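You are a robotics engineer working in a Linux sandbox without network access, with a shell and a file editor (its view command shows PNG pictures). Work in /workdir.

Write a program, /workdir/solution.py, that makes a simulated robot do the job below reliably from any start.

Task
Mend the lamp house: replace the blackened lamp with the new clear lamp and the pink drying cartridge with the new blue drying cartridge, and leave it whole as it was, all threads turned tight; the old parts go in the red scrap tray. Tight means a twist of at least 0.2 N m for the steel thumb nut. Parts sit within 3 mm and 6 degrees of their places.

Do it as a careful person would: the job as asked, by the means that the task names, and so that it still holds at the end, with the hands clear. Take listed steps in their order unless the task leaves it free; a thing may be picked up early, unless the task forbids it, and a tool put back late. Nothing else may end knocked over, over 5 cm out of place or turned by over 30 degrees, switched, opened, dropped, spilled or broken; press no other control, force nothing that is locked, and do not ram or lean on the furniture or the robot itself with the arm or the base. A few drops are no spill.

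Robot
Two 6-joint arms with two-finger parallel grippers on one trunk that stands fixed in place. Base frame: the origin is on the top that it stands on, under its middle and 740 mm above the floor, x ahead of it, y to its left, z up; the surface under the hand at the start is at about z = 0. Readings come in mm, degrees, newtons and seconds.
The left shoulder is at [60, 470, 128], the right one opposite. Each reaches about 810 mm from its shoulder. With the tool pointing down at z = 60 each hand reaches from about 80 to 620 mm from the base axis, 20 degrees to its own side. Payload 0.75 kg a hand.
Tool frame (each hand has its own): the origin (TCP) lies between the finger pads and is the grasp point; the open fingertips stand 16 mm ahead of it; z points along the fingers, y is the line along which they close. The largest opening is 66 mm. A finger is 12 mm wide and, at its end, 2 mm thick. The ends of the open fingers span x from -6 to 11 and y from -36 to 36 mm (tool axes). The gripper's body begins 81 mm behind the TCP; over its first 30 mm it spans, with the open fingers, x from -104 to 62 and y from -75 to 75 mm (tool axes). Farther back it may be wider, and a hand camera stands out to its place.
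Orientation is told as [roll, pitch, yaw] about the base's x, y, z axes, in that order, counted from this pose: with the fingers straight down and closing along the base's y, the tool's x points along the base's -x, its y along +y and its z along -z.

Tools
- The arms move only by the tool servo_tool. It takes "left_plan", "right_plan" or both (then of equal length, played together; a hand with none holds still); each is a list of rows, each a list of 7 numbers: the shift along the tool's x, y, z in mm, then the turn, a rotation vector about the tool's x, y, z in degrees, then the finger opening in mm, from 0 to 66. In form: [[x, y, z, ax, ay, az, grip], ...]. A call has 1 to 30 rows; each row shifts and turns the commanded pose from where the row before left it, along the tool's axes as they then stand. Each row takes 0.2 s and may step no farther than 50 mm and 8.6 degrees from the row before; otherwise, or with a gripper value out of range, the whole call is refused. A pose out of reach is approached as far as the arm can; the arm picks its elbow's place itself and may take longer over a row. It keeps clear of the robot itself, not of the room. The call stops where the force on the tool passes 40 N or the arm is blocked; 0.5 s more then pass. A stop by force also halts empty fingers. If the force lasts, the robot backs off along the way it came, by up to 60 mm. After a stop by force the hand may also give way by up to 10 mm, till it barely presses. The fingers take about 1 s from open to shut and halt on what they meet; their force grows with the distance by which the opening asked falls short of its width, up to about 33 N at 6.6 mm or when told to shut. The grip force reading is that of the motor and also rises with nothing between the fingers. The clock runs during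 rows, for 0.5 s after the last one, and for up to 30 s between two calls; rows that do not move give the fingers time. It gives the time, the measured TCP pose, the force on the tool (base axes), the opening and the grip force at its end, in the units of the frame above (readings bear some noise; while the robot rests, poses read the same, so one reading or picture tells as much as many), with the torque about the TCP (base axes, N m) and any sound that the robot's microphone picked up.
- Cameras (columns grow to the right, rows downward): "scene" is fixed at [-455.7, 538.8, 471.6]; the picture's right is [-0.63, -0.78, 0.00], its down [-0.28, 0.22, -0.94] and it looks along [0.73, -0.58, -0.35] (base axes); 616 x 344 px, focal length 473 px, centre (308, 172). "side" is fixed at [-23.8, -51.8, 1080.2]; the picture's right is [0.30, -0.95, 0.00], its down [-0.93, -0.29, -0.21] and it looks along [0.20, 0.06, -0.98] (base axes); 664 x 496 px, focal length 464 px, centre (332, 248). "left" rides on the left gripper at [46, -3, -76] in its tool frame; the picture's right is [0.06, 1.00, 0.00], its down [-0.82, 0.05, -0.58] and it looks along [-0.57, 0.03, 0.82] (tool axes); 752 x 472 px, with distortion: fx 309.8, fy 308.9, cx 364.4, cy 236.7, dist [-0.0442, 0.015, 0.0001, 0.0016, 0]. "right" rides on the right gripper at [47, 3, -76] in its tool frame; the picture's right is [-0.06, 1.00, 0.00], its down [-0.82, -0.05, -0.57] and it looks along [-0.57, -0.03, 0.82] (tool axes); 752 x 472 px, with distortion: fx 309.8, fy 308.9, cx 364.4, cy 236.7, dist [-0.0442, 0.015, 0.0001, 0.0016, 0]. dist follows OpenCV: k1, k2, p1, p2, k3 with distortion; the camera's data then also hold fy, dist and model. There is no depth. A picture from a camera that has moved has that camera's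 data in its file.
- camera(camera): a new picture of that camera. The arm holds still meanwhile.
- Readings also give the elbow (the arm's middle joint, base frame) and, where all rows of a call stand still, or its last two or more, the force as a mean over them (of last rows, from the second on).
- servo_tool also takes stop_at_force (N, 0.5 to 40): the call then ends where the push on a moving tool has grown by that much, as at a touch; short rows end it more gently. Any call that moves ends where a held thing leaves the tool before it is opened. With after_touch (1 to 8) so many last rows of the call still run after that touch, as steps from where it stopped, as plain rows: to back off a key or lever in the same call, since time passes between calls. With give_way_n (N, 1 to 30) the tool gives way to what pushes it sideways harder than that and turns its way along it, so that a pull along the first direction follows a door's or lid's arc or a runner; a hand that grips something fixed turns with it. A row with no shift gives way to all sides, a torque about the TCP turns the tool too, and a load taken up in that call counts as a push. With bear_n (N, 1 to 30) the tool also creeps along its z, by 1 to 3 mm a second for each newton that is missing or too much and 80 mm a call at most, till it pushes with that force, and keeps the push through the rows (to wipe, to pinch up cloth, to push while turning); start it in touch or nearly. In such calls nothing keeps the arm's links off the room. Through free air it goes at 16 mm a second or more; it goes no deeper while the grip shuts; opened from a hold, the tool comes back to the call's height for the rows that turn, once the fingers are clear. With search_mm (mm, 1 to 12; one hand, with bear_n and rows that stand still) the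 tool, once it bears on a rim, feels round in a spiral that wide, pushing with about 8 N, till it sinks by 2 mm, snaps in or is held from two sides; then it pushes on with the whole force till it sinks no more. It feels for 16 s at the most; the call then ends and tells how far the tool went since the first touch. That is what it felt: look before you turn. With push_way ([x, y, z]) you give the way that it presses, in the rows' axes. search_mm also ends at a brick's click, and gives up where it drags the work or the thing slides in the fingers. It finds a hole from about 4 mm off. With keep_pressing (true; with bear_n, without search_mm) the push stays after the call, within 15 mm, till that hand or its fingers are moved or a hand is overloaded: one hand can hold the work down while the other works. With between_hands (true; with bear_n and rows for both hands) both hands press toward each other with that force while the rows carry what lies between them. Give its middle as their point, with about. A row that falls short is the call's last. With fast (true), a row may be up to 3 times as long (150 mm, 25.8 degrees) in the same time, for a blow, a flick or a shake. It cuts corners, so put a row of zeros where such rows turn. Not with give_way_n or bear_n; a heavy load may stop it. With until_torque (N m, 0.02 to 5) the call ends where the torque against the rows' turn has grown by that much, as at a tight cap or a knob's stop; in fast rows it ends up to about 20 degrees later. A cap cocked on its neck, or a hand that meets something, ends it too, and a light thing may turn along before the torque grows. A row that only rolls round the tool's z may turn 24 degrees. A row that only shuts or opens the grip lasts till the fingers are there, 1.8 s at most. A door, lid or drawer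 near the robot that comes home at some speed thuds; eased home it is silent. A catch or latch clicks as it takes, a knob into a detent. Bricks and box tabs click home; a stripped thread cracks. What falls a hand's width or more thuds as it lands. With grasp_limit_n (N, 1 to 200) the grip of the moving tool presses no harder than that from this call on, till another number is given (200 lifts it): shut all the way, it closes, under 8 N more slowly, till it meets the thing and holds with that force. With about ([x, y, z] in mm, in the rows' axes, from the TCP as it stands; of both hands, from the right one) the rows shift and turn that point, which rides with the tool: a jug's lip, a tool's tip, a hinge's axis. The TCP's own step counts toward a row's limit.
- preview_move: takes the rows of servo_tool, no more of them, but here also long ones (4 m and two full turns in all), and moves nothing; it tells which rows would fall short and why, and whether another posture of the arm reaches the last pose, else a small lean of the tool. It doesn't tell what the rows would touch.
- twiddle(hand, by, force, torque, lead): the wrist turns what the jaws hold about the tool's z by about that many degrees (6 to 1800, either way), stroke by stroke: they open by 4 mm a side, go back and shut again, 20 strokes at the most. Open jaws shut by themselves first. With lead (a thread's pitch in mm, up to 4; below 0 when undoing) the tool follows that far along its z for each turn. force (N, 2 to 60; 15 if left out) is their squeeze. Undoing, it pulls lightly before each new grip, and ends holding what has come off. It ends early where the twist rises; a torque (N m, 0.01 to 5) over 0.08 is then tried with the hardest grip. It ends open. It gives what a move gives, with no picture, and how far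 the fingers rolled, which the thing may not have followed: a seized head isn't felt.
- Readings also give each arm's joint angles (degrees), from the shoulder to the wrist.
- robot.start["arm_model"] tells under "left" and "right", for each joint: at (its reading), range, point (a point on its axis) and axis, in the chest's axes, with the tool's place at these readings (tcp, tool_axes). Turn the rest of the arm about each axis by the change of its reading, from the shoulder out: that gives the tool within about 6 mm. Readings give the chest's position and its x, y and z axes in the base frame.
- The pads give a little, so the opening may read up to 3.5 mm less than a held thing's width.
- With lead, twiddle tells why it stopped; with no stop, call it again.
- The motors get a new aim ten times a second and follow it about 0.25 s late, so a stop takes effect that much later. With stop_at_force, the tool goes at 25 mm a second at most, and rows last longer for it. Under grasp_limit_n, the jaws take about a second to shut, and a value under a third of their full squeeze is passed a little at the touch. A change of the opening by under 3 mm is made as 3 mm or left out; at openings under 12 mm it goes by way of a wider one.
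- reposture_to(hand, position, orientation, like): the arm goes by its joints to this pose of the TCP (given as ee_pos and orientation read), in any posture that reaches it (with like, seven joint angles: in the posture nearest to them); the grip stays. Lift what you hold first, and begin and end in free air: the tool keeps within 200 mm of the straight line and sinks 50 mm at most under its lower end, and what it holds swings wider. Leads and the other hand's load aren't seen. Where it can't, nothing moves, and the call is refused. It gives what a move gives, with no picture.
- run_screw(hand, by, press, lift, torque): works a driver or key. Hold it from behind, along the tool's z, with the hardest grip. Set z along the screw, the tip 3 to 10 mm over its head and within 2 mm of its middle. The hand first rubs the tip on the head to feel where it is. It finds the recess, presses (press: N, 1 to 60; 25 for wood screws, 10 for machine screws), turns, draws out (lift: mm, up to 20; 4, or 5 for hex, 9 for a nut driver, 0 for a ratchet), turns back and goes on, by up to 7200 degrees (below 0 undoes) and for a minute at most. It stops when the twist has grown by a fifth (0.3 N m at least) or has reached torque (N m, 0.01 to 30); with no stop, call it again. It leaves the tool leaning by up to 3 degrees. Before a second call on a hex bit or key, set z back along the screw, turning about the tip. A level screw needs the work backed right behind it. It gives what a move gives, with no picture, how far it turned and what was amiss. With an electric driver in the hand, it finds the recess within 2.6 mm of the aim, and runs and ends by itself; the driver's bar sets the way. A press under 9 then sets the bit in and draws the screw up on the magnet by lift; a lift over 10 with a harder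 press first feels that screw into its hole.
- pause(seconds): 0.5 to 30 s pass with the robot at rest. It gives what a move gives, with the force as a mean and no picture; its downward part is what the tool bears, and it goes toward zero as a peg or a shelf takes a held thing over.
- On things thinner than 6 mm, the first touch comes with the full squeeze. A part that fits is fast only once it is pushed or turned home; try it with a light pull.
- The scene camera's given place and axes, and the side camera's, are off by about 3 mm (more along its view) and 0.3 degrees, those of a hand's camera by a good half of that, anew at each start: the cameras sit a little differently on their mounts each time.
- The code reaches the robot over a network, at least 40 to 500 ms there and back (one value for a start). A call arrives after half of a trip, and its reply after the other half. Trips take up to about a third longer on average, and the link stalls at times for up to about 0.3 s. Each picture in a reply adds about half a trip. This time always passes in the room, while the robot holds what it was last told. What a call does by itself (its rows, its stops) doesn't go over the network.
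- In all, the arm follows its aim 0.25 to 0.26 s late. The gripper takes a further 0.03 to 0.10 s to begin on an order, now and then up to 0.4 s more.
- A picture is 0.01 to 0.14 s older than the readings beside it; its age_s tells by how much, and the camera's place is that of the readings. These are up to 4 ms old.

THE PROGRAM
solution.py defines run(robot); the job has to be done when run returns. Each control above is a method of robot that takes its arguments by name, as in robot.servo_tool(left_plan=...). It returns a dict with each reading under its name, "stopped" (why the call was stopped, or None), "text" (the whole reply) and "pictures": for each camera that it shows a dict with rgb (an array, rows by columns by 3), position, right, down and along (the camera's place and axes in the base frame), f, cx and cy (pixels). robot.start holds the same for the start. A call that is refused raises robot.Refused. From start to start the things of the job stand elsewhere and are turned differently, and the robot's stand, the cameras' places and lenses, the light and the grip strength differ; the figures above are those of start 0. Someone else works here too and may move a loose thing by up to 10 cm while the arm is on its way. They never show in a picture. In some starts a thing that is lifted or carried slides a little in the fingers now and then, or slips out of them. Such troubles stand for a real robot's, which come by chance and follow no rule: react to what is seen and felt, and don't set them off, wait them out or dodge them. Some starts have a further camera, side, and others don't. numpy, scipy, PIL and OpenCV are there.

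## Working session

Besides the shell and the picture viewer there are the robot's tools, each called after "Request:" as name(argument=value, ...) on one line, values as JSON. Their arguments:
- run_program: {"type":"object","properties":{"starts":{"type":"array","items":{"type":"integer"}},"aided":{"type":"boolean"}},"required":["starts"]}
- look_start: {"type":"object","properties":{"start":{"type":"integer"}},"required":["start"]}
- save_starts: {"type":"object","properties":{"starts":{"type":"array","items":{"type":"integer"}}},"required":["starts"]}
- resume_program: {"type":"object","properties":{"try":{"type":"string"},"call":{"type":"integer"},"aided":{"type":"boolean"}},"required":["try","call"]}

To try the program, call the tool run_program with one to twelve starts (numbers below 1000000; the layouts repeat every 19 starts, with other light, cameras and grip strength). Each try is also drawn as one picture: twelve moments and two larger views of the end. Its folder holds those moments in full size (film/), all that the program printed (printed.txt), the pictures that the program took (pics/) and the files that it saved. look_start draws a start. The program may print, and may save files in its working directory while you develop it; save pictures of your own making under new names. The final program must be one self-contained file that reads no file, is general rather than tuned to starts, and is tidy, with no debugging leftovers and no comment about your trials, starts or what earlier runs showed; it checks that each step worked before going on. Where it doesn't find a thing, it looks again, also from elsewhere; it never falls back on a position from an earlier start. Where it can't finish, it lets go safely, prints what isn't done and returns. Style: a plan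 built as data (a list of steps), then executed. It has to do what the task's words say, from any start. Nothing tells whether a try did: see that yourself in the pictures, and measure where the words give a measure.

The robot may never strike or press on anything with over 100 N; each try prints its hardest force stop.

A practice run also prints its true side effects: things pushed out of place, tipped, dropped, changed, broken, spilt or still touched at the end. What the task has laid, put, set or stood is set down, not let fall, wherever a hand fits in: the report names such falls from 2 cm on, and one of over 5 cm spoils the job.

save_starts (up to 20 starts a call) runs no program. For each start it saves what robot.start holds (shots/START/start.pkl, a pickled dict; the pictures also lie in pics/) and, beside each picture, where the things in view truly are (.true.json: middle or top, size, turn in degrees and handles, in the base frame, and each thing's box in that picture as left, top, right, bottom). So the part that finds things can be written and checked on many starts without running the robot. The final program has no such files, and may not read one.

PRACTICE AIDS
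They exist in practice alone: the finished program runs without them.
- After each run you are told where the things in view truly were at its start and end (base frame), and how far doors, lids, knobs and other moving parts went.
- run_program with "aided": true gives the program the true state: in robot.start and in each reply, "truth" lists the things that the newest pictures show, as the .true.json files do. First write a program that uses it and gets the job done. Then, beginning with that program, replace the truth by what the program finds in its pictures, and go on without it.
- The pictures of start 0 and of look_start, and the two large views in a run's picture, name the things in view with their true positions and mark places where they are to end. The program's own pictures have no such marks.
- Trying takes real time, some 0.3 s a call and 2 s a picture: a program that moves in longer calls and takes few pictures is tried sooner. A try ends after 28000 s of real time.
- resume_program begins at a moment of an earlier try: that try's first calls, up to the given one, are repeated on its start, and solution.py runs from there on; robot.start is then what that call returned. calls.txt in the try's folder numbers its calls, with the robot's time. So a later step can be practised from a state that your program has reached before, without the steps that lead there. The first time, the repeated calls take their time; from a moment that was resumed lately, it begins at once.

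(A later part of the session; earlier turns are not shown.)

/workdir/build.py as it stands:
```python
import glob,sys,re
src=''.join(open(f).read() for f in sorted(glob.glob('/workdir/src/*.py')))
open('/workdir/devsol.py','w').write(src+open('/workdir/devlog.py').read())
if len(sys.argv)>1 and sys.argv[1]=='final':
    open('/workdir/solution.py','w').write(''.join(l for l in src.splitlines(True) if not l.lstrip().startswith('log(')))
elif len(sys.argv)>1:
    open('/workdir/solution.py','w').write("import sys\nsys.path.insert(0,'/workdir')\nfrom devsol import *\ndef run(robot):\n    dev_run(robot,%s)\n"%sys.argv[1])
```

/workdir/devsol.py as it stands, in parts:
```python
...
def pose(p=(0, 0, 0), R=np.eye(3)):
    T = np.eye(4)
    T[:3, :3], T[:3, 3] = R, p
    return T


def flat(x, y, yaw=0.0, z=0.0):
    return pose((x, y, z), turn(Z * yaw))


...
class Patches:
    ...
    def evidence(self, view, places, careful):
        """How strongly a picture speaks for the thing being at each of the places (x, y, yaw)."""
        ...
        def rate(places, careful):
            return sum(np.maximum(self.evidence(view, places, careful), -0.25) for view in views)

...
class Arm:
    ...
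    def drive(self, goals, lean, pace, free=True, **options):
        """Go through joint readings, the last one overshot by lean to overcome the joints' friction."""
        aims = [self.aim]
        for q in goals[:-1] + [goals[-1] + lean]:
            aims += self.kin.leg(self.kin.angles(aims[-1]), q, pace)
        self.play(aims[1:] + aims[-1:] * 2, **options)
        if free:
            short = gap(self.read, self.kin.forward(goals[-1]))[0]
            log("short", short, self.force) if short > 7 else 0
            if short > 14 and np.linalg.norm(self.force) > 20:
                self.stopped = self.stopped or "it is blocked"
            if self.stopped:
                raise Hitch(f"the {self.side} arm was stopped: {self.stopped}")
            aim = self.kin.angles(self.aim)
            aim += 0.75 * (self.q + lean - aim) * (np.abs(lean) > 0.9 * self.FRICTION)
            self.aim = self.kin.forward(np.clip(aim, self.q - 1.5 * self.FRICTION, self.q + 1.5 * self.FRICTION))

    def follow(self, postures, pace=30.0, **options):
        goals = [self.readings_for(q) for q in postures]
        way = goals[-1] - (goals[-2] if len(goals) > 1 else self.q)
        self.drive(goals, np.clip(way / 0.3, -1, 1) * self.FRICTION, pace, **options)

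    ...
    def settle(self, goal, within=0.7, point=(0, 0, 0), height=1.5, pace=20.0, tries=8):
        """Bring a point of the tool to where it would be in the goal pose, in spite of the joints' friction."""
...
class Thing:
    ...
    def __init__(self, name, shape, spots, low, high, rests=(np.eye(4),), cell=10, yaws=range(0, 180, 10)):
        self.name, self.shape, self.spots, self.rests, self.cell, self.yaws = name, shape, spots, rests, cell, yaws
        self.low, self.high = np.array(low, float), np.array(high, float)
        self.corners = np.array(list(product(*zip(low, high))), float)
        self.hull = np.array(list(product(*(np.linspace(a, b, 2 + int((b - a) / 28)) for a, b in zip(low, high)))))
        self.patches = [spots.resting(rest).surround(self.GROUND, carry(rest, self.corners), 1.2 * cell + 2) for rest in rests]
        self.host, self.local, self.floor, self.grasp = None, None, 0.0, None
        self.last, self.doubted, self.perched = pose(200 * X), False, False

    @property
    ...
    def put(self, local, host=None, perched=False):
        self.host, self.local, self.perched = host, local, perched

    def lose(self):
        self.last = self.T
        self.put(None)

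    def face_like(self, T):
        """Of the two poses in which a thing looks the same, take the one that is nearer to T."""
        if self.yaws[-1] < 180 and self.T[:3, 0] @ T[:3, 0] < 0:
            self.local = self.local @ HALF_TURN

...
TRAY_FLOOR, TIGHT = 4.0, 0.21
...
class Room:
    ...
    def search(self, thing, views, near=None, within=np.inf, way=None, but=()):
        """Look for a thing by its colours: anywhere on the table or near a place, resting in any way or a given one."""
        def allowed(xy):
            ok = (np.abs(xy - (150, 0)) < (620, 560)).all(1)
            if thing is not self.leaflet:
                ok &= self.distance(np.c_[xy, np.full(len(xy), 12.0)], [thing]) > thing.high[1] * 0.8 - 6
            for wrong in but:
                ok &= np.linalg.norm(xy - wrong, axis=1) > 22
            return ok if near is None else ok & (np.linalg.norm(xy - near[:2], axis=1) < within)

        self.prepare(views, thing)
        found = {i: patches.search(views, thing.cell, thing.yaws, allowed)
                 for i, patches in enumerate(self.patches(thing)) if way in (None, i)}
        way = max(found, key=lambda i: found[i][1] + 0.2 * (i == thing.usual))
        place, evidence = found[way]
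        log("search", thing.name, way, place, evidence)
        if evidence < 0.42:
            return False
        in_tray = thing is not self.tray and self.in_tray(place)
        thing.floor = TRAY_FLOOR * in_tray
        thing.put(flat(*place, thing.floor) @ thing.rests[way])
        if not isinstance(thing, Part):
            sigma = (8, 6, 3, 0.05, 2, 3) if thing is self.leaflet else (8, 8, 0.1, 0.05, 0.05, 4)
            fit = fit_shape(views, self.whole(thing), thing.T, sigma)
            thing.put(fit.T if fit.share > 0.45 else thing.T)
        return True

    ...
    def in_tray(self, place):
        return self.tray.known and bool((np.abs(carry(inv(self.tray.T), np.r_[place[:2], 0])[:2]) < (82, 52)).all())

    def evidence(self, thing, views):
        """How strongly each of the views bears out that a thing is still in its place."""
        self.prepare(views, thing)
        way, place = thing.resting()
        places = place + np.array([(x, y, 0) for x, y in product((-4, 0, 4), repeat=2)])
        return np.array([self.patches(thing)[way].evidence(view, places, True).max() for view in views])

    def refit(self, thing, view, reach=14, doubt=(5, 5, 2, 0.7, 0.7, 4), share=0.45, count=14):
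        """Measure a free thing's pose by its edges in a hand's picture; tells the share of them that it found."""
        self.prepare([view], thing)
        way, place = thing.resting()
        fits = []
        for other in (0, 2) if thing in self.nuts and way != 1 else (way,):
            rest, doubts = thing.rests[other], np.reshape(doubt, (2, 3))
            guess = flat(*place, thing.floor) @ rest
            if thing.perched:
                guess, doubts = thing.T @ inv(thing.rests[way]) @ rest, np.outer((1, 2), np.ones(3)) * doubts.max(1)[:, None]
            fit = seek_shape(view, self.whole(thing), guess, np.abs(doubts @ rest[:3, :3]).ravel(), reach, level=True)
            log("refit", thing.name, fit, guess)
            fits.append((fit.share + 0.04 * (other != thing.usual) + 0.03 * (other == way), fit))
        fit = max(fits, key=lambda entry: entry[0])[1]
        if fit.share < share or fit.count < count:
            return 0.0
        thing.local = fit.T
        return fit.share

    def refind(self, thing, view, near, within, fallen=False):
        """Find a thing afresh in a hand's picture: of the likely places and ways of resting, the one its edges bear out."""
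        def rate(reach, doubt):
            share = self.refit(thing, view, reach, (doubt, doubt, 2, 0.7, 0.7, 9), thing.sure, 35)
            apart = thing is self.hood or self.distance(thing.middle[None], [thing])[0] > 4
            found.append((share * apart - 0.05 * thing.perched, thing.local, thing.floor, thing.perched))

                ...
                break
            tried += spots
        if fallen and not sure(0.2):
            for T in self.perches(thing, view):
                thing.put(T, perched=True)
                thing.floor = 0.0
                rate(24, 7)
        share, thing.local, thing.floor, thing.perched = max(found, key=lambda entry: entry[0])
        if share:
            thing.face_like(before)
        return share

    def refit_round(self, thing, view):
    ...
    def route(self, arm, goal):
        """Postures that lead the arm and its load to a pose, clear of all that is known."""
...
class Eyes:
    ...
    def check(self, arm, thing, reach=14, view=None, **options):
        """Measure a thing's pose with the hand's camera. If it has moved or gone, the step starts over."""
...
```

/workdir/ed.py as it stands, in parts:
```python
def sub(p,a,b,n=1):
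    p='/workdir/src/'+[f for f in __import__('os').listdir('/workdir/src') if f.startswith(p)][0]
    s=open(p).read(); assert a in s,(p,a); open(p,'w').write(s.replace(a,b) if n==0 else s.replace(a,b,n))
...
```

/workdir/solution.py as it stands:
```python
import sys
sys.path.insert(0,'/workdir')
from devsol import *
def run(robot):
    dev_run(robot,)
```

```bash
cd /workdir && cat src/f_eyes.py
```

```text
# ------------------------------------------------------------------ finding the things and calibrating the arms

class Eyes:
    """Keeps the room's model true to the pictures."""

    ERRORS = np.array([1.5, 1.5, 1.5, 3, 3, 3, 0.4, 0.4])

    def __init__(self, robot, room):
        self.robot, self.room = robot, room
        self.cameras = [name for name in robot.start["pictures"] if name not in ("left", "right")]
        self.sightings, self.priors = [], {}

    def fixed_views(self):
        return [View(self.robot.camera(camera=name)["pictures"][name]) for name in self.cameras]

    def travel(self, arm, goal):
        """Send the other arm home and take this one to a pose."""
        for mover, T in [(other, other.home) for other in self.room.arms if other is not arm] + [(arm, goal)]:
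            if gap(mover.T, T)[0] > (1 if mover is arm else 50) or (mover is arm and gap(mover.T, T)[1] > 1):
                mover.follow(self.room.route(mover, T), 32)

    def wake(self):
        """Raise the hands over all that stands on the table, and let the cameras find their fingers."""
        for arm in self.room.arms:
            arm.grip = 66.0
            way = arm.home[:3, 3] - arm.T[:3, 3]
            raised = np.array([shifted(arm.T, Z * max(way[2], 1) + share * way * (1, 1, 0)) for share in np.linspace(0, 1, 21)])
            arm.go(raised[np.argmax(arm.reach(raised)[3] > 3)], 30)
            inward = -np.sign(arm.home[1, 3])
            for yaw in (0, 40, 80):
                arm.go(pose(arm.home[:3, 3], turn(Z * yaw * inward) @ DOWN), 30)
                if arm.find_fingers():
                    break

    def sight(self, arm, view, landmark, reach):
        """Note where a hand's picture shows a landmark, whatever the arm's readings say."""
        self.room.prepare([view], landmark)
        view.blockers = [] if reach > 30 else view.blockers
        fit = seek_shape(view, self.room.whole(landmark), landmark.T, (15, 15, 15, 4, 4, 4), reach)
        log("sight", arm.side, landmark.name, fit, landmark.T)
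        if fit.share < 0.55 or fit.count < 50 or gap(fit.T, landmark.T)[1] > 14:
            return False
        weight = np.linalg.cholesky(np.linalg.inv(2 * fit.doubt + np.diag(np.square([0.5] * 3 + [0.15] * 3)))).T
        self.sightings.append((arm, arm.q, landmark, inv(arm.T) @ fit.T, weight))
        self.priors.setdefault(landmark, (flat(*landmark.resting()[1]), np.array([40, 40, 6])))
        return True

    def calibrate(self):
        """Fit the errors of the joints and the places of the landmarks to all sightings."""
        arms, marks = self.room.arms, list(self.priors)

        def unpack(x):
            return (dict(zip(arms, x[:16].reshape(2, 8) * self.ERRORS)),
                    {mark: self.priors[mark][0] @ flat(*(self.priors[mark][1] * own))
                     for mark, own in zip(marks, x[16:].reshape(-1, 3))})

        def misses(x):
            errors, places = unpack(x)
            rows = [x]
            for arm, q, mark, seen, weight in self.sightings:
                off = inv(arm.kin.forward(arm.kin.bent(q, errors[arm])) @ seen) @ places[mark]
                miss = weight @ np.r_[off[:3, 3], turn_of(off[:3, :3])]
                rows.append(miss / (1 + miss @ miss / 40) ** 0.25)
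            return np.concatenate(rows)

        errors, places = unpack(least_squares(misses, np.zeros(16 + 3 * len(marks)), max_nfev=30).x)
        for arm in arms:
            arm.errors = errors[arm]
        for mark in marks:
            mark.put(places[mark])
        log("errors", errors[arms[0]], errors[arms[1]])

    def overview(self):
        """Pictures from high above with both hands, placed by what they show of the tray and the house."""
        room, shots = self.room, []
        for arm in room.arms:
            mirror = np.array([1, np.sign(arm.home[1, 3]), 1])
            poses = np.array([pose((x, y, 335) * mirror, turn(Z * yaw) @ turn(Y * tilt) @ DOWN) for x, y, yaw, tilt in
                              product(range(-90, 451, 60), range(100, 401, 60), range(0, 360, 30), (-25, -10, 5))])
            _, reach, free = room.clearance(arm, poses, 66)
            poses = poses[(reach > 8) & (free > 28)]
            lenses = poses @ arm.mount
            for target in np.array([(170, 60, 0), (400, 100, 0), (130, 230, 0), (-60, 110, 0)]) * mirror:
                sights = np.einsum("nij,ni->nj", lenses[:, :3, :3], target - lenses[:, :3, 3])
                misses = np.linalg.norm(unit(sights) - unit((0, -0.25, 1)), axis=1) + np.linalg.norm(sights, axis=1) / 400
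                self.travel(arm, poses[np.argmin(misses)])
                shots.append((arm, arm.q, self.orient(arm)))
        for arm, q, view in shots:
            view.T = arm.kin.forward(arm.kin.bent(q, arm.errors)) @ arm.mount
        return [view for _, _, view in shots]

    def orient(self, arm):
        """Take a picture with a hand that is barely calibrated, and learn from the landmarks in it."""
        room, view = self.room, arm.look()
        for mark in (room.tray, room.house):
            if mark in self.priors:
                seen = self.sight(arm, view, mark, 30 if any(sighting[0] is arm for sighting in self.sightings) else 70)
            else:
                seen = (room.search(mark, [view]) and view.shows(view.project(carry(mark.T, mark.hull))).mean() > 0.75
                        and self.sight(arm, view, mark, 12))
            if seen:
                self.calibrate()
                view.T = arm.T @ arm.mount
            elif mark not in self.priors:
                mark.put(None)
        return view

    def survey(self):
        """Find the six things that stand on the table; a fixed camera that looks down on them anchors the landmarks."""
        room, fixed = self.room, self.fixed_views()
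        self.sightings, self.priors = [], {}
        self.calibrate()
        for thing in room.things[:6]:
            thing.put(None)
        views = fixed + self.overview()
        for thing in room.things[:6]:
            if thing not in self.priors:
                room.search(thing, views)
        for thing in (room.house, room.tray):
            if not thing.known:
                raise Hitch(f"the {thing.name} is not to be seen")
        for mark in (room.tray, room.house, room.holder):
            before = mark.place
            if mark.known and any(view.T[2, 2] < -0.6 for view in fixed) and room.search(mark, fixed, mark.middle, 30):
                mark.face_like(before)
                if gap(mark.T, before)[1] < 6:
                    self.priors[mark] = (flat(*mark.resting()[1]), np.array([4, 4, 1]))
                mark.put(before)

    def tune(self, arm):
        """Look at the nearest landmarks from the postures that tell most about the arm's errors."""
        room = self.room
        marks = sorted((m for m in (room.house, room.holder, room.tray) if m.known),
                       key=lambda m: np.linalg.norm(m.middle - arm.kin.shoulder) - 150 * (m is room.house) + 60 * (m is room.tray))
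        choices = []
        for mark in marks[:2]:
            for T, q in zip(*room.vantages(arm, mark.T[:3, 3] + Z * 0.6 * mark.high[2], 135)):
                back = inv(mark.T)
                offs = [back @ arm.kin.forward(arm.kin.bent(q, 0.1 * e)) @ inv(T) @ mark.T for e in np.diag(self.ERRORS)]
                slopes = np.array([np.r_[off[:3, 3], 2 * turn_of(off[:3, :3])] for off in offs]) * 10
                choices.append((mark, T, q, slopes @ slopes.T))
        known, seen = np.eye(8), 0
        for _ in range(9):
            if seen == 5 or not choices:
                break
            gains = [np.linalg.slogdet(known + gain)[1] - np.abs(q - arm.posture).max() / 250
                     + 6 * (seen == 0) * (mark is marks[0]) + 30 * (seen == 0) * -T[2, 2] for mark, T, q, gain in choices]
            mark, T, _, gain = choices.pop(int(np.argmax(gains)))
            self.travel(arm, T)
            view = arm.look()
            if self.sight(arm, view, mark, (60, 35, 22)[min(seen, 2)]):
                self.calibrate()
                known, seen = known + gain, seen + 1
        if seen < 3:
            raise Hitch(f"the {arm.side} hand does not see its landmarks")

    def refresh(self):
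        """Check with the fixed cameras that the larger things are still where they were."""
        room, views = self.room, self.fixed_views()
        for thing in room.things:
            if thing.host is None and thing.known and not thing.perched and not isinstance(thing, Part):
                evidence, before = room.evidence(thing, views), thing.T
                if evidence.max() < 0.2 and evidence.min() < -0.15:
                    log("moved", thing.name, evidence)
                    room.search(thing, views, thing.middle, 140, thing.resting()[0])
                    thing.face_like(before)

    def look_at(self, target, distance):
        """A picture of a place, from as straight above as the nearest hand gets; None if no hand gets there."""
        room = self.room
        for arm in sorted(room.arms, key=lambda a: np.linalg.norm(a.kin.shoulder - target)):
            poses, postures = room.vantages(arm, target, distance)
            if len(poses) and room.hood.host is not arm:
                arm.grip = arm.grip if room.carried_by(arm) else 66.0
                self.travel(arm, poses[np.argmin(np.abs(postures - arm.posture).max(1) + 500 * poses[:, 2, 2])])
                return arm, arm.look()
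        return None, None

    def hunt(self, thing):
        """Find a thing that is not where it was: with the fixed cameras, then with the hands from many places."""
        room, views = self.room, self.fixed_views()
        near, before = thing.place[:3, 3] * (1, 1, 0), (thing.local, thing.floor, thing.perched)
        targets = [np.array([x, y, 0.0]) for x, y in product((-120, 110, 300, 480), (-260, -90, 90, 260))]
        targets = [near] + sorted(targets, key=lambda p: np.linalg.norm(p - near))
        if room.search(thing, views, near, 250):
            targets.insert(int(np.linalg.norm(thing.middle - near) > 130), thing.middle * (1, 1, 0))
        thing.local, thing.floor, thing.perched = before
        for rank, target in enumerate(targets):
            _, view = self.look_at(target, 190)
            if view and room.refind(thing, view, target, 240, thing.grasp is not None and rank < 5):
                return
        if not thing.known:
            raise Hitch(f"the {thing.name} is not to be seen")

    def check(self, arm, thing, reach=14, view=None, **options):
        """Measure a thing's pose with the hand's camera. If it has moved or gone, the step starts over."""
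        view = view or arm.look()
        before = thing.T
        if not (self.room.refit(thing, view, reach, **options) or self.room.refind(thing, view, thing.middle, 140)):
            thing.doubted = not isinstance(thing, Part)
            if not thing.doubted:
                thing.lose()
            raise Hitch(f"the {thing.name} is not where it was")
        far, angle = gap(before, thing.T)
        if far > 22 or angle > 22:
            raise Hitch(f"the {thing.name} has moved")
        return view

    def in_hand(self, arm, part):
        """Measure how a part sits between the fingers."""
        if arm.width < part.grasp.width - 7:
            raise Hitch(f"the {part.name} has slipped out")
        view = arm.look()
        sigma = np.abs(np.array([(3.5, 0.4, 3.5), (0.6, 3.5, 0.6)]) @ part.local[:3, :3]).ravel()

        def slid(ways):
            return [arm.T @ pose((x, 0, 12 + z), turn(Y * angle)) @ pose(-12 * Z) @ part.local for x, z, angle in ways]

        fit = best_fit(view, part.shape, part.T, sigma, slid(
            [(0, 0, 0), (0, 5, 0), (0, 10, 0), (4, 3, 0), (-4, 3, 0), (0, 0, 8), (0, 0, -8)]))
        log("in hand", part.name, fit, part.T)
        if fit.share < (0.75 if part is self.room.hood else 0.43):
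            fits = [fit, seek_shape(view, part.shape, part.T, 3 * sigma, 45)]
            fits += [best_fit(view, part.shape, T, sigma, [T]) for T in slid(product([0], (0, 5), range(-90, 91, 12)))]
            fit = max(fits, key=lambda f: f.share * (f.count > 25) - 0.1 * (f is not fits[0]))
            log("in hand again", part.name, fit, part.T)
        if fit.share > 0.43:
            part.put(inv(arm.T) @ fit.T, arm)
        return view
```

```bash
cd /workdir && sed -n 1,290p src/g_job.py
```

```text
# ------------------------------------------------------------------ the job

class Mender:
    TRIES = 8

    def __init__(self, robot):
        self.arms = [Arm(robot, side) for side in ("left", "right")]
        self.room = Room(self.arms)
        self.eyes = Eyes(robot, self.room)
        self.hand, self.origin, self.last, self.bumped, self.clicks = None, None, None, False, 0

    def steps(self):
        room, eyes = self.room, self.eyes
        nuts = list(zip(room.nuts, NUT_SEATS))
        return [("raise the hands", eyes.wake),
                ("find the things", eyes.survey),
                *[(f"calibrate the {arm.side} arm", eyes.tune, arm) for arm in self.arms],
                ("bring the lamp house within reach", self.fetch_house),
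                *[("take off a thumb nut", self.set_aside, nut) for nut, _ in nuts],
                ("take off the hood", self.set_aside, room.hood),
                ("tell the lamp from the cartridge", self.inspect),
                ("put the blackened lamp in the tray", self.scrap, room.old_lamp),
                ("fit the clear lamp", self.fit, room.new_lamp, LAMP_SEAT),
                ("put the pink cartridge in the tray", self.scrap, room.old_cartridge),
                ("fit the blue cartridge", self.fit, room.new_cartridge, CARTRIDGE_SEAT),
                ("put on the hood", self.fit, room.hood, HOOD_SEAT),
                *[("put on and tighten a thumb nut", self.fit, nut, seat) for nut, seat in nuts],
                ("put the lamp house back", self.return_house),
                ("take the hands clear", self.clear)]

    # ---- steps

    def fetch_house(self):
        """Choose the hand for the nuts, and slide the lamp house the least way that lets it reach both from above."""
        room, house = self.room, self.room.house
        arm = self.hand = min(self.arms, key=lambda a: np.linalg.norm(a.kin.shoulder - house.middle)
                              - 0.2 * np.linalg.norm(a.kin.shoulder - room.tray.middle))
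        if self.origin is None:
            self.origin = self.last = house.T

        def in_reach(shift, spare):
            tops = [carry(house.T @ seat, Z * 64) + shift for seat in NUT_SEATS]
            return arm.reach([arm.spun(pose(top + spare * unit((top - arm.kin.shoulder) * (1, 1, 0)), DOWN), 0)
                              for top in tops])[3].min() > 0

        for _ in range(3):
            if in_reach(0, 0):
                return
            shifts = sorted(product(range(-120, 121, 12), range(-120, 121, 12), [0]), key=np.linalg.norm)
            shift = next((s for s in shifts if in_reach(s, 16) and room.distance(
                carry(house.T, house.hull) + np.linspace(0.3, 1, 4)[:, None, None] * s, [house]).min() > 8), None)
            if shift is None:
                break
            self.slide_house(shifted(house.T, shift))
        raise Hitch("the thumb nuts are out of reach")

    def return_house(self):
        """Undo the way that the hands have moved the lamp house, if it is worth it."""
        house = self.room.house
        for allowed in (28, 32, 38):
            self.track()
            if gap(house.T, self.origin)[0] < allowed:
                return
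            self.slide_house(pose(self.origin[:3, 3], house.T[:3, :3]))
        raise Hitch("the lamp house is not back in its place")

    def set_aside(self, part):
        room = self.room
        side = np.sign(self.hand.home[1, 3])

        def costs(spots):
            crowding = sum(np.clip(1 - np.linalg.norm(spots - thing.middle, axis=1) / 260, 0, 1) * weight
                           for thing, weight in ((room.new_lamp, 12), (room.new_cartridge, 12), (room.house, 6)) if thing.known)
            reach = np.linalg.norm(spots - self.hand.kin.shoulder, axis=1)
            return (np.linalg.norm(spots - room.house.middle, axis=1) / 60 + crowding + np.clip((reach - 480) / 20, 0, 9)
                    + np.clip((270 - reach) / 20, 0, 9) + np.clip((160 - side * spots[:, 1]) / 60, 0, 5))

        kept = [site.T[:3, 3] for site in room.table_sites(room.hood, costs, 1)[:1] if part is not room.hood]
        self.bring(part, lambda: room.table_sites(
            part, lambda spots: costs(spots) + sum(9 * (np.linalg.norm(spots - p, axis=1) < 130) for p in kept), 60),
            lambda: part.host is None and not part.perched and part.T[2, 2] > 0.9
            and room.distance(carry(part.T, part.hull), [part]).min() > 10)

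    def inspect(self):
        """The closed house looks the same from both ends; the open one tells which end is which."""
        room, arm, house = self.room, self.hand, self.room.house
        poses, postures = room.vantages(arm, house.T[:3, 3] + Z * 45, 125)
        self.eyes.travel(arm, poses[np.argmin(np.abs(postures - arm.posture).max(1) + 1000 * poses[:, 2, 2])])
        view = arm.look()
        room.prepare([view], house)
        fits = [seek_shape(view, room.whole(house), T, (5, 5, 2, 0.7, 0.7, 3), 14, True) for T in (house.T, house.T @ HALF_TURN)]
        pink = [view.classes["pink"][tuple(np.round(view.project(carry(fit.T @ CARTRIDGE_SEAT, Z * 48))).astype(int)[::-1])]
                for fit in fits]
        scores = [fit.share + 0.2 * p for fit, p in zip(fits, pink)]
        log("inspect", *fits, pink)
        if max(scores) < 0.5 or abs(scores[0] - scores[1]) < 0.08:
            raise Hitch("the inside of the lamp house is not clear to see")
        house.put(fits[int(np.argmax(scores))].T)
        if scores[1] > scores[0]:
            room.hood.put(room.hood.T @ HALF_TURN)
            self.origin, self.last = self.origin @ HALF_TURN, self.last @ HALF_TURN

    def scrap(self, part):
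        self.bring(part, lambda: self.room.tray_sites(part), lambda: part.floor > 0)

    def fit(self, part, seat):
        self.bring(part, lambda: [self.room.house_site(part, seat)], lambda: part.host is self.room.house)
        if part in self.room.nuts:
            self.tighten(part)
        elif part is not self.room.hood:
            self.press_home(part)

    def clear(self):
        self.eyes.travel(self.arms[0], self.arms[0].home)

    # ---- sliding the lamp house

    def track(self):
        """When someone else has moved the lamp house, the place where it belongs moves with it."""
        now = self.room.house.T
        if max(gap(self.last, now)) > 22 and not self.bumped:
            self.origin = now @ inv(self.last) @ self.origin
        self.last, self.bumped = now, False

    def slide_house(self, goal):
        """Drag the lamp house by its handle. Pulled sideways it would tip, so it goes that way in tacks."""
        room, arm, house = self.room, self.hand, self.room.house
        costs = [room.access(arm, house, grasp, [Site(house.T), Site(goal)])[0].sum() for grasp in house.grasps]
        if np.isinf(min(costs)):
            raise Hitch("the handle of the lamp house is out of reach")
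        grasp = house.grasp = house.grasps[int(np.argmin(costs))]
        arm.grip = grasp.opening
        self.approach(arm, house, lambda: house.T @ grasp.T, room.BACK_OFF)
        self.close_in(arm, house, lambda: house.T @ grasp.T)
        self.grip(arm, house)
        held = inv(arm.T) @ house.T
        along, across, _ = carry(inv(house.T), goal[:3, 3])
        pairs = int(abs(across) / 20) + 1
        tack = max(abs(across) - abs(along) / 2, 0) / pairs * np.sign(along)
        stops = [house.T @ pose((along * t + tack * (i % 2), across * t, 0)) for i, t in enumerate(np.linspace(0, 1, 2 * pairs + 1))]
        for before, stop in zip(stops, stops[1:]):
            arm.push(stop @ inv(held), 8 * unit(stop[:3, 3] - before[:3, 3]) + 4 * Z, held[:3, 3], 3)
            log("slid", stop[:3, 3], (arm.T @ held)[:3, 3], arm)
        arm.push(arm.T, 0 * Z)
        house.put(arm.T @ held)
        house.put(flat(*house.resting()[1]))
        self.let_go(arm, grasp.opening)
        try:
            self.eyes.check(arm, house, 30)
        finally:
            self.last = house.T

    # ---- carrying

    def bring(self, part, goals, arrived):
        """Carry a part to one of the goals, with regrasps on the table where they are needed."""
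        room, eyes = self.room, self.eyes
        for _ in range(6):
            if not part.known or not (part.host or part.grasp):
                eyes.hunt(part)
            if arrived():
                return
            eyes.refresh()
            held = (part.host, part.grasp) if isinstance(part.host, Arm) else None
            sites = goals()
            for room.slack in (0.0, 1.0, 2.0):
                hop = room.plan(part, sites, self.hand, held) if sites else None
                if hop:
                    break
            else:
                thing = room.house if held or part.host else part
                arm, view = eyes.look_at(thing.middle, 150)
                if view:
                    room.refit_round(thing, eyes.check(arm, thing, 30, view))
                raise Hitch(f"there is no way to carry the {part.name} there")
            room.troubles.append((part, hop.arm, hop.grasp))
            if not held:
                self.pick(hop.arm, part, hop.grasp, hop.start)
            self.place(hop.arm, part, hop.site, hop.end @ inv(hop.grasp.T))
            room.troubles.pop()
        raise Hitch(f"the {part.name} does not get there")

    def pick(self, arm, part, grasp, tool):
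        room, eyes = self.room, self.eyes
        seated = part.host is room.house
        screwed = seated and part in room.nuts
        watched = room.house if seated else part
        hold = inv(part.T) @ (self.over_nut(part.T, self.sweep(part.T)[1]) if screwed else tool)
        lift = room.own_site(part).lift
        arm.grip, part.grasp = grasp.opening, grasp
        self.approach(arm, part, lambda: part.T @ hold, 40 if part in room.nuts else room.BACK_OFF)
        if screwed:
            held = self.unscrew(part)
        else:
            self.close_in(arm, watched, lambda: part.T @ hold)
            held = self.grip(arm, part)
        start = pose(np.r_[arm.T[:2, 3], (part.T @ hold)[2, 3]], arm.T[:3, :3])
        seat, part.floor = part.local, 0.0
        part.put(held, arm)
        if seated and not part.stands and not self.pull(arm, part):
            arm.push(arm.T, 0 * Z)
            part.put(seat, room.house)
            self.let_go(arm, grasp.opening)
            raise Hitch(f"the {part.name} does not come out")
        arm.go(shifted(start, Z * lift), 12)
        eyes.in_hand(arm, part)

    def approach(self, arm, part, goal, back):
        """Come up to a part along the fingers, with two looks on the way."""
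        watched = part.host or part
        self.eyes.travel(arm, goal() @ pose(-back * Z))
        self.room.refit_round(watched, self.eyes.check(arm, watched, 26))
        _, room, free = self.room.clearance(arm, [goal() @ pose(-Z * d) for d in (0, 12, 24)], arm.grip, without=[part])
        log("approach", room.min(), free.min())
        if room.min() < -3 or free.min() < -2.5:
            raise Hitch(f"there is no room to take the {part.name} this way")
        arm.settle(goal() @ pose(-24 * Z), 1.5, height=4, tries=3)
        self.eyes.check(arm, watched)

    def close_in(self, arm, watched, goal, within=1.2, point=(0, 0, 0)):
        """Go to a pose that depends on a thing's place, and look again until the two agree."""
        doubt = (2.5, 2.5, 1.5, 0.7, 0.7, 2)
        self.track()
        for _ in range(3):
            arm.settle(goal(), 0.7 * within, point, 1.2, pace=8)
            if self.room.carried_by(arm):
                self.room.refit(watched, arm.look(), 8, doubt, count=60)
            else:
                self.eyes.check(arm, watched, 10, doubt=doubt, share=0.32 if isinstance(watched, Part) else 0.45)
            miss = carry(goal(), point) - carry(arm.T, point)
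            log("miss", miss)
            if np.hypot(*miss[:2]) < within and abs(miss[2]) < 2:
                break

    def work(self, arm, end, forces, point, done=lambda: False, step=3.2):
        """Move straight up or down toward a pose, with the next force whenever the hand gets no further."""
        way, forces = Z * np.sign(end[2, 3] - arm.T[2, 3]), list(forces)

        def left():
            return (carry(end, point) - carry(arm.T, point)) @ way

        while forces and left() > 1 and not done():
            before = left()
            arm.push(shifted(end, -way * max(before - step, 0)), way * forces[0], point)
            log("work", forces[0], left(), arm)
            if arm.stopped:
                break
            if before - left() < 1.1:
                forces.pop(0)
        return left()

    def pull(self, arm, part):
        """Draw a part out of its socket. A tight one is twisted to and fro, as a hard pull would lift the lamp house."""
        start, foot, point = arm.T, part.T[:3, 3], part.local[:3, 3]
        self.work(arm, shifted(start, Z * 15), (5, 9), point)
        for stroke in range(18):
            if part.T[2, 3] - foot[2] > 13:
                arm.go(shifted(start, Z * 30), 5, free=False)
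            rise = part.T[2, 3] - foot[2]
            if rise > 20 or arm.stopped:
                break
            twisted = pose(foot + Z * (rise + 2), turn(Z * 8 * (-1) ** stroke)) @ pose(-foot) @ start
            arm.push(twisted, Z * (9 + 3 * (stroke // 3)), point, 2)
            log("twist", stroke, part.T[:3, 3] - foot, arm)
        return part.T[2, 3] - foot[2] > 20

    def grip(self, arm, part):
        """Shut the fingers on a part, and tell the pose that it takes between them."""
        grasp = part.grasp
        seen, meant, height = inv(arm.T) @ part.T, inv(grasp.T), carry(grasp.T, Z * 10)[2]
        arm.jaws(0)
        log("grip", part.name, arm.width)
        if not grasp.width - 4.5 < arm.width < grasp.width + 4:
            self.let_go(arm, grasp.opening)
            if part.host and seek_shape(arm.look(), part.shape, part.T, (3, 3, 3, 1, 1, 1), 14).share < 0.4:
                part.lose()
            raise Hitch(f"the fingers missed the {part.name}")
        axis = unit(seen[:3, 2] * (1, 0, 1) + meant[:3, 2] * Y)
        return pose(carry(seen, Z * height) * (1, 0, 1) - axis * height, swing(meant[:3, 2], axis) @ meant[:3, :3])

    def let_go(self, arm, opening, back=Room.BACK_OFF):
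        arm.jaws(opening)
        arm.go(arm.T @ pose((0, 0, -back)), 10)

    def place(self, arm, part, site, target):
        room, eyes = self.room, self.eyes
        support, local = site.support, site.local @ inv(site.T) @ target
        if site.host and part in room.nuts:
```

```bash
cd /workdir && sed -n 291,540p src/g_job.py; cat devlog.py ed.py
```

```text
            seat = support.T @ site.local
            local = inv(support.T) @ self.over_nut(seat, self.sweep(seat)[0]) @ inv(part.grasp.T)

        def above(height):
            return shifted(support.T @ local if support else local, Z * height) @ inv(part.local)

        if site.host and part is room.hood:
            self.peek(arm, part, above(site.lift))
        eyes.travel(arm, above(site.lift))
        view = eyes.in_hand(arm, part)
        if support and part is not room.hood:
            eyes.check(arm, support, 24, view)
        if site.host:
            return self.mount(arm, part, site.local, above)
        arm.settle(above(22), 2.0, part.local[:3, 3], 3, pace=10, tries=3)
        self.work(arm, above(0), (1.5, 3), part.local[:3, 3], step=6)
        height = arm.T[2, 3] - above(0)[2, 3]
        log("set down", part.name, height, arm)
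        if height > 7:
            room.taken.append(part.middle)
            arm.go(above(site.lift), 12)
            raise Hitch(f"something is in the way of the {part.name}")
        part.put(part.T)
        part.floor = site.floor
        arm.jaws(0, 1.5)
        self.let_go(arm, part.grasp.opening, room.BACK_OFF if part not in room.nuts else 45)
        eyes.check(arm, part, 20)

    # ---- putting parts on the lamp house

    def peek(self, arm, part, over):
        """The hood in the hand hides what is below it, so look at the lamp house from beside it."""
        poses = np.array([over @ pose((0, way * 75, 0)) for way in (-1, 1)])
        _, room, free = self.room.clearance(arm, poses, arm.width, part)
        self.eyes.travel(arm, poses[np.argmax(np.minimum(room, free))])
        self.eyes.check(arm, self.room.house, 24, self.eyes.in_hand(arm, part))

    def mount(self, arm, part, seat, above):
        room, eyes = self.room, self.eyes
        depth, forces = {room.hood: (12, (2, 4)), room.new_lamp: (11, (3, 7)),
                         room.new_cartridge: (13.7, (3, 8, 13, 18))}.get(part, (9, (2,)))
        point = carry(part.local, Z * (63 if part is room.hood else 0))
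        if part is room.hood:
            arm.settle(above(depth + 3), 0.5, point, pace=8, tries=10)
        else:
            arm.settle(above(depth + 20), 1.5, point, 4, tries=3)
            eyes.check(arm, room.house, 10, eyes.in_hand(arm, part))
            self.close_in(arm, room.house, lambda: above(depth + 4), 0.8, point)
        log("mark", "mount")
        self.clicks = self.heard()
        left = self.work(arm, above(-3), forces, point) - 3
        if part in room.nuts:
            return self.start_thread(part, seat)
        if left > 4:
            arm.bear(-Z, 8, search_mm=5)
            sunk = "sank" in arm.text
            log("searched", arm.stopped)
            arm.relax()
            left = self.work(arm, pose(np.r_[arm.T[:2, 3], above(-3)[2, 3]], arm.T[:3, :3]), forces, point) - 3
            if left > depth - (2 if sunk else 5):
                arm.go(above(depth + 25), 8)
                raise Hitch(f"the {part.name} does not go in")
        arm.push(arm.T, 0 * Z)
        part.put(seat, room.house)
        self.let_go(arm, part.grasp.opening)
        eyes.check(arm, room.house)

    def heard(self):
        return sum(arm.clicks for arm in self.arms)

    def press_home(self, part):
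        """Press a part into its socket with the shut fingertips: the lamp till it clicks, the cartridge to its stop."""
        room, eyes, arm, tip = self.room, self.eyes, self.hand, np.array([3.4, 0, 16.1])
        clicks = part is room.new_lamp
        if clicks and self.heard() > self.clicks:
            return
        arm.grip = 0.0
        grasp = Grasp(pose(Z * part.high[2], DOWN) @ pose(-tip), 0, 0)
        hold = inv(part.T) @ room.access(arm, part, grasp, [Site(part.T)])[1][0]

        def over(height):
            return shifted(part.T @ hold, Z * height)

        eyes.travel(arm, over(45))
        eyes.check(arm, room.house, 26)
        self.close_in(arm, room.house, lambda: over(12), 1.5, tip)
        left = self.work(arm, over(-8), (4, 11, 17, 23, 29, 35), tip,
                         lambda: self.heard() > self.clicks if clicks else arm.force[2] > 29) - 8
        arm.push(arm.T, 0 * Z)
        arm.go(over(45), 10)
        log("pressed", left, self.heard() - self.clicks)
        if left < -6:
            part.lose()
            raise Hitch(f"the {part.name} is not in its socket")
        if left > 5.5 or (clicks and self.heard() == self.clicks):
            raise Hitch(f"the {part.name} is not home")

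    # ---- the thumb nuts

    def over_nut(self, T, spin):
        """The tool's pose for a nut at T, with the last joint at the given angle."""
        grasp = self.room.nuts[0].grasps[0].T
        return self.hand.spun(T @ pose(Z * grasp[2, 3], DOWN), spin) @ pose(-X * grasp[0, 3])

    def sweep(self, T):
        """The widest range of the last joint through which the hand can turn a nut at T."""
        spins = np.arange(-165, 166, 15)
        _, _, free = self.room.clearance(self.hand, [self.over_nut(T, spin) for spin in spins], 34, without=[self.room.house])
        runs = [(a, b) for a, b in product(range(len(spins)), repeat=2) if a + 4 <= b and (free[a:b + 1] > 0).all()]
        if not runs:
            raise Hitch("there is no room to turn a thumb nut")
        return spins[list(max(runs, key=lambda run: run[1] - run[0]))]

    @staticmethod
    def against_creep(nut, home):
        """The strokes make the lamp house creep, so they lean back toward where the nut was."""
        way = (home - nut.middle) * (1, 1, 0)
        return unit(way) * min(1.5 * np.linalg.norm(way), 10)

    def unscrew(self, nut):
        """Undo a nut stroke by stroke; in the later strokes a light pull lifts it as soon as it is free."""
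        arm, house, home = self.hand, self.room.house, nut.middle
        low, high = self.sweep(nut.T)
        for _ in range(int(10 * 360 / (high - low))):
            self.close_in(arm, house, lambda: self.over_nut(nut.T, high), 1.3)
            held, before, lean = self.grip(arm, nut), arm.T[2, 3], self.against_creep(nut, home)
            if nut.local[2, 3] - NUT_SEATS[0][2, 3] < 3.5:
                turned = arm.roll(low - high, (high - low) / 360, lean=lean)
            else:
                turned = arm.roll(low - high, rest=7, lean=lean, bear_n=2, push_way=[0, 0, -1])
            log("stroke", turned, arm.T[2, 3] - before, arm)
            if arm.T[2, 3] - before < 6 and (arm.T[2, 3] - before > 1.6 or nut.local[2, 3] > 100.6):
                arm.bear(Z, 3, 10)
                log("tug", arm.T[2, 3] - before, arm)
            if arm.T[2, 3] - before > 4:
                return held
            nut.local = shifted(nut.local, Z * min(-turned / 360, 102 - nut.local[2, 3]))
            arm.jaws(nut.grasp.opening - 2)
            arm.roll(high - arm.q[5])
        self.let_go(arm, nut.grasp.opening, 40)
        raise Hitch("a thumb nut does not come off")

    def start_thread(self, nut, seat):
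        """Turn a nut onto its stud, and let go of it only when a light pull shows that the thread holds."""
        arm, house = self.hand, self.room.house
        start = arm.T
        if self.room.troubles.count((nut, arm, nut.grasp)) > 2:
            arm.bear(-Z, 3, search_mm=4)
            log("searched", arm.stopped)
        turned = arm.roll(self.sweep(house.T @ seat)[1] - arm.q[5], bear_n=3, until_torque=TIGHT)
        log("first stroke", turned, arm.T[2, 3] - start[2, 3], arm)
        cocked, before = bool(arm.stopped), arm.T[2, 3]
        if cocked:
            arm.roll(-turned - 10, rest=3, bear_n=2, push_way=[0, 0, -1])
        else:
            arm.bear(Z, 3, 10)
            if 1 < arm.T[2, 3] - before < 4:
                arm.bear(Z, 4, 10)
        log("tug", arm.T[2, 3] - before, arm)
        if cocked or arm.T[2, 3] - before > 3.5:
            arm.go(shifted(start, Z * 30), 6)
            raise Hitch("a thumb nut does not take the thread")
        nut.put(shifted(seat, Z * (6 - turned / 360)), house)

    def tighten(self, nut):
        """Turn a nut down stroke by stroke till the twist stops it, and a short turn in a new grip stops too."""
        arm, house, turns, stops = self.hand, self.room.house, 102 - nut.local[2, 3], 0
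        (low, high), home = self.sweep(nut.T), nut.middle
        if gap(arm.T, self.over_nut(nut.T, low))[0] > 12:
            arm.grip = nut.grasp.opening
            self.approach(arm, nut, lambda: self.over_nut(nut.T, low), 40)
        while stops < 2 and turns < 9:
            angle, pace = (32, 3) if stops else (high - low, 22 if turns + (high - low) / 360 < 5.6 else 10)
            first = np.clip(arm.q[5], low, high - angle)
            arm.jaws(nut.grasp.opening - 2)
            arm.roll(first - arm.q[5])
            self.close_in(arm, house, lambda: self.over_nut(nut.T, first), 1.3)
            self.grip(arm, nut)
            turned = arm.roll(angle, -angle / 360, 2, pace, self.against_creep(nut, home) * (pace > 10), until_torque=TIGHT)
            log("stroke", turned, turns, arm)
            turns, stops = turns + turned / 360, (stops + 1) * bool(arm.stopped)
            nut.put(pose(np.r_[nut.local[:2, 3], max(102 - turns, 96)]), house)
        self.let_go(arm, nut.grasp.opening, 40)
        if turns < 5:
            self.pick(arm, nut, nut.grasp, None)
            raise Hitch("a thumb nut jams before it is down")
        if stops < 2:
            raise Hitch("a thumb nut does not get tight")

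    # ---- running the plan

    def recover(self):
        """After a hitch: note what has slipped out of a hand, back away from what was hit, and find what is in doubt."""
        for arm in self.arms:
            blocked = "force" in (arm.stopped or "") or "block" in (arm.stopped or "")
            for part in self.room.carried_by(arm):
                arm.jaws(0)
                if arm.width < part.grasp.width - 7:
                    part.lose()
            loaded = self.room.carried_by(arm)
            if not loaded and not arm.grip:
                arm.jaws(min(arm.width + 12, 66))
            if blocked:
                self.bumped = True
                arm.go(shifted(arm.T, 25 * (Z if loaded else -arm.T[:3, 2])), 6, free=False)
        for thing in self.room.things:
            if thing.doubted:
                thing.doubted = False
                self.eyes.hunt(thing)

    def attempt(self, name, action, *arguments):
        for tried in range(self.TRIES):
            try:
                if tried:
                    self.recover()
                action(*arguments)
                return True
            except (Hitch, ValueError, cv2.error) as hitch:
                print(f"{name}: {hitch}")
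                log("HITCH", hitch)
        return False

    def let_go_of_all(self):
        for arm in self.arms:
            for part in self.room.carried_by(arm):
                self.bring(part, lambda: self.room.table_sites(
                    part, lambda spots: np.linalg.norm(spots - part.middle, axis=1) / 100, 60), lambda: part.host is None)
        self.clear()


def run(robot):
    mender = Mender(robot)
    steps = mender.steps()
    while steps and mender.attempt(*steps[0]):
        steps.pop(0)
    if steps:
        mender.attempt("let go safely", mender.let_go_of_all)
        print("Not done: " + "; ".join(name for name, *_ in steps) + ".")
    else:
        print("The lamp house is mended.")

# ---- dev only
import pickle, os, time, re
np.set_printoptions(suppress=True, linewidth=200, precision=1)
LOG = dict(file=None, robot=None, job=None, step=0)
def fmt(x):
    if isinstance(x, Fit): return 'fit %.2f/%d' % (x.share, x.count)
    if isinstance(x, Hop): return '%s g%d c%.1f->%s%s' % (x.arm.side, round(np.degrees(np.arccos(-x.grasp.T[2, 2]))), x.grasp.cost, x.site.T[:3, 3].round(), 'H' if x.site.host else 'T' if x.site.floor else '')
    if isinstance(x, Arm):
        extra = [l for l in x.text.split('\n') if not l.startswith(('left_', 'right_', 'chest', 'time_s', 'stops so far', 'stopped in', 'heard')) and 'joints allow' not in l]
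        m = re.search(x.side + r'_ft_torque: (.*)', x.text)
        return 'p%s w%.1f F%s M%s %s' % (x.T[:3, 3], x.width, x.force, m and m.group(1), ' '.join(extra)[:300])
    if isinstance(x, (float, np.floating)): return '%.2f' % x
    return str(x)
MID = {'blackened lamp': 28, 'clear lamp': 28, 'pink cartridge': 24, 'blue cartridge': 24, 'thumb nut': 8.5, 'hood': 45}
def true_of(name, T):
    r = LOG['robot']
    if not r or not r.truth or name not in MID: return ''
    c = carry(T, Z * MID[name]); ts = [t for t in r.truth if all(w in t['name'] for w in name.split())]
    if not ts: return ' T:unseen'
    t = min(ts, key=lambda t: np.linalg.norm(c - (t.get('centre') or t.get('top'))))
    return ' T:err%s tilt %.1f/%s' % (c - (t.get('centre') or t.get('top')), angle_between(T[:3, 2], Z), t.get('tilt', 0))
def log(tag, *a):
    a = list(a)
    if tag == 'HITCH' and not isinstance(a[0], Hitch):
        import traceback; print(''.join(traceback.format_exception(a[0])[-4:]))
    if tag in ('refit', 'in hand', 'in hand again') and LOG['job'] and LOG['file']:
        j = LOG['job']
        with open('fits.pkl', 'ab') as f: pickle.dump(dict(pic=LOG['robot'].pic, tag=tag, name=a[0], fit=a[1].T, guess=a[2], arms={m.side: (m.read, m.errors, m.mount, m.width) for m in j.arms},
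            things=[(t.local, t.host.side if isinstance(t.host, Arm) else t.host and 'house', t.floor) for t in j.room.things]), f)
    if len(a) > 1 and isinstance(a[-2], Fit) and isinstance(a[-1], np.ndarray):
        D = inv(a[-1]) @ a[-2].T; a[-1] = '%s %s @%s' % (D[:3, 3], turn_of(D[:3, :3]), a[-2].T[:3, 3]) + true_of(a[-3], a[-2].T)
    r = LOG['robot']
    line = '%s %s %s' % ('[%d|%s]' % (r.n, r.pic) if r else '', tag, ' '.join(fmt(x) for x in a))
    if LOG['file']: LOG['file'].write(line + '\n'); LOG['file'].flush()
    elif LOG.get('echo'): print(line)
    if tag == 'mark' and LOG['job']: snapshot(a[0])
def snapshot(name):
    pickle.dump((LOG['robot'].n, LOG['step'], LOG['job']), open('state_%d_%s.pkl' % (LOG['robot'].n, name), 'wb'))
class Spy:
    def __init__(s, robot, n=0, blind=False):
        s.r, s.n, s.pic, s.truth, s.Refused = robot, n, '', None, robot.Refused
        s.start = dict(robot.start)
        if blind: s.start['pictures'] = {k: v for k, v in robot.start['pictures'].items() if k != 'side'}
    def __reduce__(s): return (current, ())
    def __getattr__(s, name):
        def call(**k):
            out = getattr(s.r, name)(**k); s.n += 1
            if name == 'camera':
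                s.truth = out.get('truth'); fs = sorted(f for f in os.listdir('pics') if f.endswith('png')) if os.path.isdir('pics') else ['']
                if LOG['step'] == 13 and s.truth and k['camera'] == 'side': log('TRUTH', [(t['centre'][2], t.get('tilt', 0)) for t in s.truth if 'blue' in t['name'] or 'clear' in t['name']])
                s.pic = max(fs, key=lambda f: int(f.split('_')[0] or 0)).split('_')[0]
            else:
                m = re.search(r'heard.*', out.get('text', ''))
                if m or out.get('stopped'): log('!', m and m.group(0) or '', (out.get('stopped') or '').split(';')[0][:110])
            return out
        return call
def current(): return LOG['robot']
def dev_run(robot, state=None, stop=99, blind=False, skip=(), fix=None, n=None):
    LOG['file'] = open('log.txt', 'w'); spy = LOG['robot'] = Spy(robot, 0, blind); first = 0
    if state:
        spy.n, first, job = pickle.load(open(state, 'rb'))
        class R: start = pickle.load(open('/workdir/shots/0/start.pkl', 'rb'))
        new = Mender(R)
        for a, b in [(job, new), (job.eyes, new.eyes), (job.room, new.room), *zip(job.arms, new.arms), *zip(job.room.things, new.room.things)]:
            for k, v in b.__dict__.items():
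                if k not in a.__dict__ or k in ('shape', 'grasps', 'patches', 'spots', 'fixed', 'rests', 'width') and not isinstance(a, Arm): setattr(a, k, v)
        if fix:
            for a in job.arms: a.take(robot.start); a.aim = a.read
            spy.n = n; LOG['job'] = job; fix(job)
    else: job = Mender(spy)
    LOG['job'] = job; t0 = time.time()
    for k, (name, *step) in enumerate(job.steps()):
        if first <= k < stop and k not in skip:
            LOG['step'] = k; log('STEP', k, name, 'cpu %d wall %d' % (time.process_time(), time.time() - t0)); snapshot('step%d' % k)
            if not job.attempt(name, *step): print('FAILED', k, name); break
            if k == 17: print('DONE')
            if k in (1, 3): log('WORLD', *['%s %s' % (t.name[:5], t.resting()[1].round()) if t.known else t.name + ' ?' for t in job.room.things[:6]])
    LOG['step'] = stop; snapshot('end'); print('calls', spy.n, 'wall', round(time.time() - t0), 'cpu', round(time.process_time()))
def slipped(index, side='left', T=None):
    def fix(job):
        part = job.room.things[index]; arm = [a for a in job.arms if a.side == side][0]
        part.grasp = part.grasps[0]; part.put(inv(part.grasp.T), arm); arm.grip = 0.0; job.recover()
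    return fix
def dev_load(robot, state):
    LOG['file'] = open('log.txt', 'w'); spy = LOG['robot'] = Spy(robot, 0, False); LOG['echo'] = True
    spy.n, first, job = pickle.load(open(state, 'rb')); LOG['job'] = job
    return job
def show(tag, arm, *names):
    c = LOG['robot'].camera(camera=arm.side)
    print(tag, fmt(arm), 'q', arm.q.round(2).tolist(), [(t['centre'], t.get('tilt', 0)) for n in names for t in c['truth'] if n in t['name']])
def sub(p,a,b,n=1):
    p='/workdir/src/'+[f for f in __import__('os').listdir('/workdir/src') if f.startswith(p)][0]
    s=open(p).read(); assert a in s,(p,a); open(p,'w').write(s.replace(a,b) if n==0 else s.replace(a,b,n))
def cut(p,a,b,new):
    p='/workdir/src/'+[f for f in __import__('os').listdir('/workdir/src') if f.startswith(p)][0]
    s=open(p).read(); i=s.index(a); j=s.index(b,i) if b else len(s); open(p,'w').write(s[:i]+new+s[j:])
```

```bash
cd /workdir && grep -h " short " runs/055_*/log.txt | awk '{s=$3; gsub(/[\[\]]/," "); n=NF; f=sqrt($(n)^2+$(n-1)^2+$(n-2)^2); if (s>12) printf "%.0f/%.0f ", s, f}' | tr ' ' '\n' | sort -n | tr '\n' ' '; echo; grep -h HITCH runs/055_*/log.txt | cut -d' ' -f3- | sort | uniq -c
```

```text
12/10 12/15 12/4 12/6 13/13 13/3 13/3 13/7 14/10 14/13 14/13 14/5 14/9 15/5 15/6 16/2 21/10 22/16 25/26 
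      2 a thumb nut does not take the thread
      1 the lamp house has moved
      1 the lamp house is not where it was
      1 the left arm was stopped: stopped in row 6 (left hand): the held thing left the tool; the commanded pose is now the measured one
      1 the right arm was stopped: it is blocked
      2 the thumb nut has moved
      1 the thumb nut is not where it was
```

```bash
cd /workdir && cat > e1.py <<'EOF'
from ed import *
sub('c', 'if short > 14 and np.linalg.norm(self.force) > 20:', 'if short + np.linalg.norm(self.force) / 2 > 25:')
sub('f', '''                mover.follow(self.room.route(mover, T), 32)
''', '''                path = self.room.route(mover, T)
                for stretch in (path[:-3], path[-3:]) if mover is arm and len(path) > 5 else (path,):
                    mover.follow(stretch, 32)
''')
sub('g', '''        arm.settle(goal() @ pose(-24 * Z), 1.5, height=4, tries=3)
        self.eyes.check(arm, watched)
''', '''        for distance, within in ((back, 3), (12 + back / 2, 3), (24, 1.5)):
            arm.settle(goal() @ pose(-distance * Z), within, height=within + 2.5, tries=3)
        self.eyes.check(arm, watched)
''')
# face_like
sub('e', '''        in_tray = thing is not self.tray and self.in_tray(place)
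        thing.floor = TRAY_FLOOR * in_tray
        thing.put(flat(*place, thing.floor) @ thing.rests[way])
''', '''        before, thing.floor = thing.place, TRAY_FLOOR * (thing is not self.tray and self.in_tray(place))
        thing.put(flat(*place, thing.floor) @ thing.rests[way])
        thing.face_like(before)
''')
sub('e', '''        def rate(reach, doubt):
            share =''', '''        def rate(reach, doubt):
            thing.face_like(before)
            share =''')
sub('e', '''        if share:
            thing.face_like(before)
        return share
''', '''        return share
''')
sub('f', '''                mark.face_like(before)
''', '')
sub('f', '''                evidence, before = room.evidence(thing, views), thing.T
''', '''                evidence = room.evidence(thing, views)
''')
sub('f', '''                    thing.face_like(before)
''', '')
# fallen
sub('d', '''        self.last, self.doubted, self.perched = pose(200 * X), False, False
''', '''        self.last, self.doubted, self.perched, self.fallen = pose(200 * X), False, False, False
''')
sub('d', '''        self.last = self.T
        self.put(None)
''', '''        self.last, self.fallen = self.T, self.fallen or self.host is not None
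        self.put(None)
''')
sub('e', '''        for other in (0, 2) if thing in self.nuts and way != 1 else (way,):
''', '''        for other in (way,) if thing not in self.nuts or way == 1 else (0, 2) if thing.fallen else (0,):
''')
sub('f', 'thing.grasp is not None and rank < 5', 'thing.fallen and rank < 5')
EOF
python3 e1.py && python3 build.py "" && grep -n "face_like" src/*.py
```

```text
src/d_things.py:46:    def face_like(self, T):
src/e_room.py:80:        thing.face_like(before)
src/e_room.py:136:            thing.face_like(before)
```

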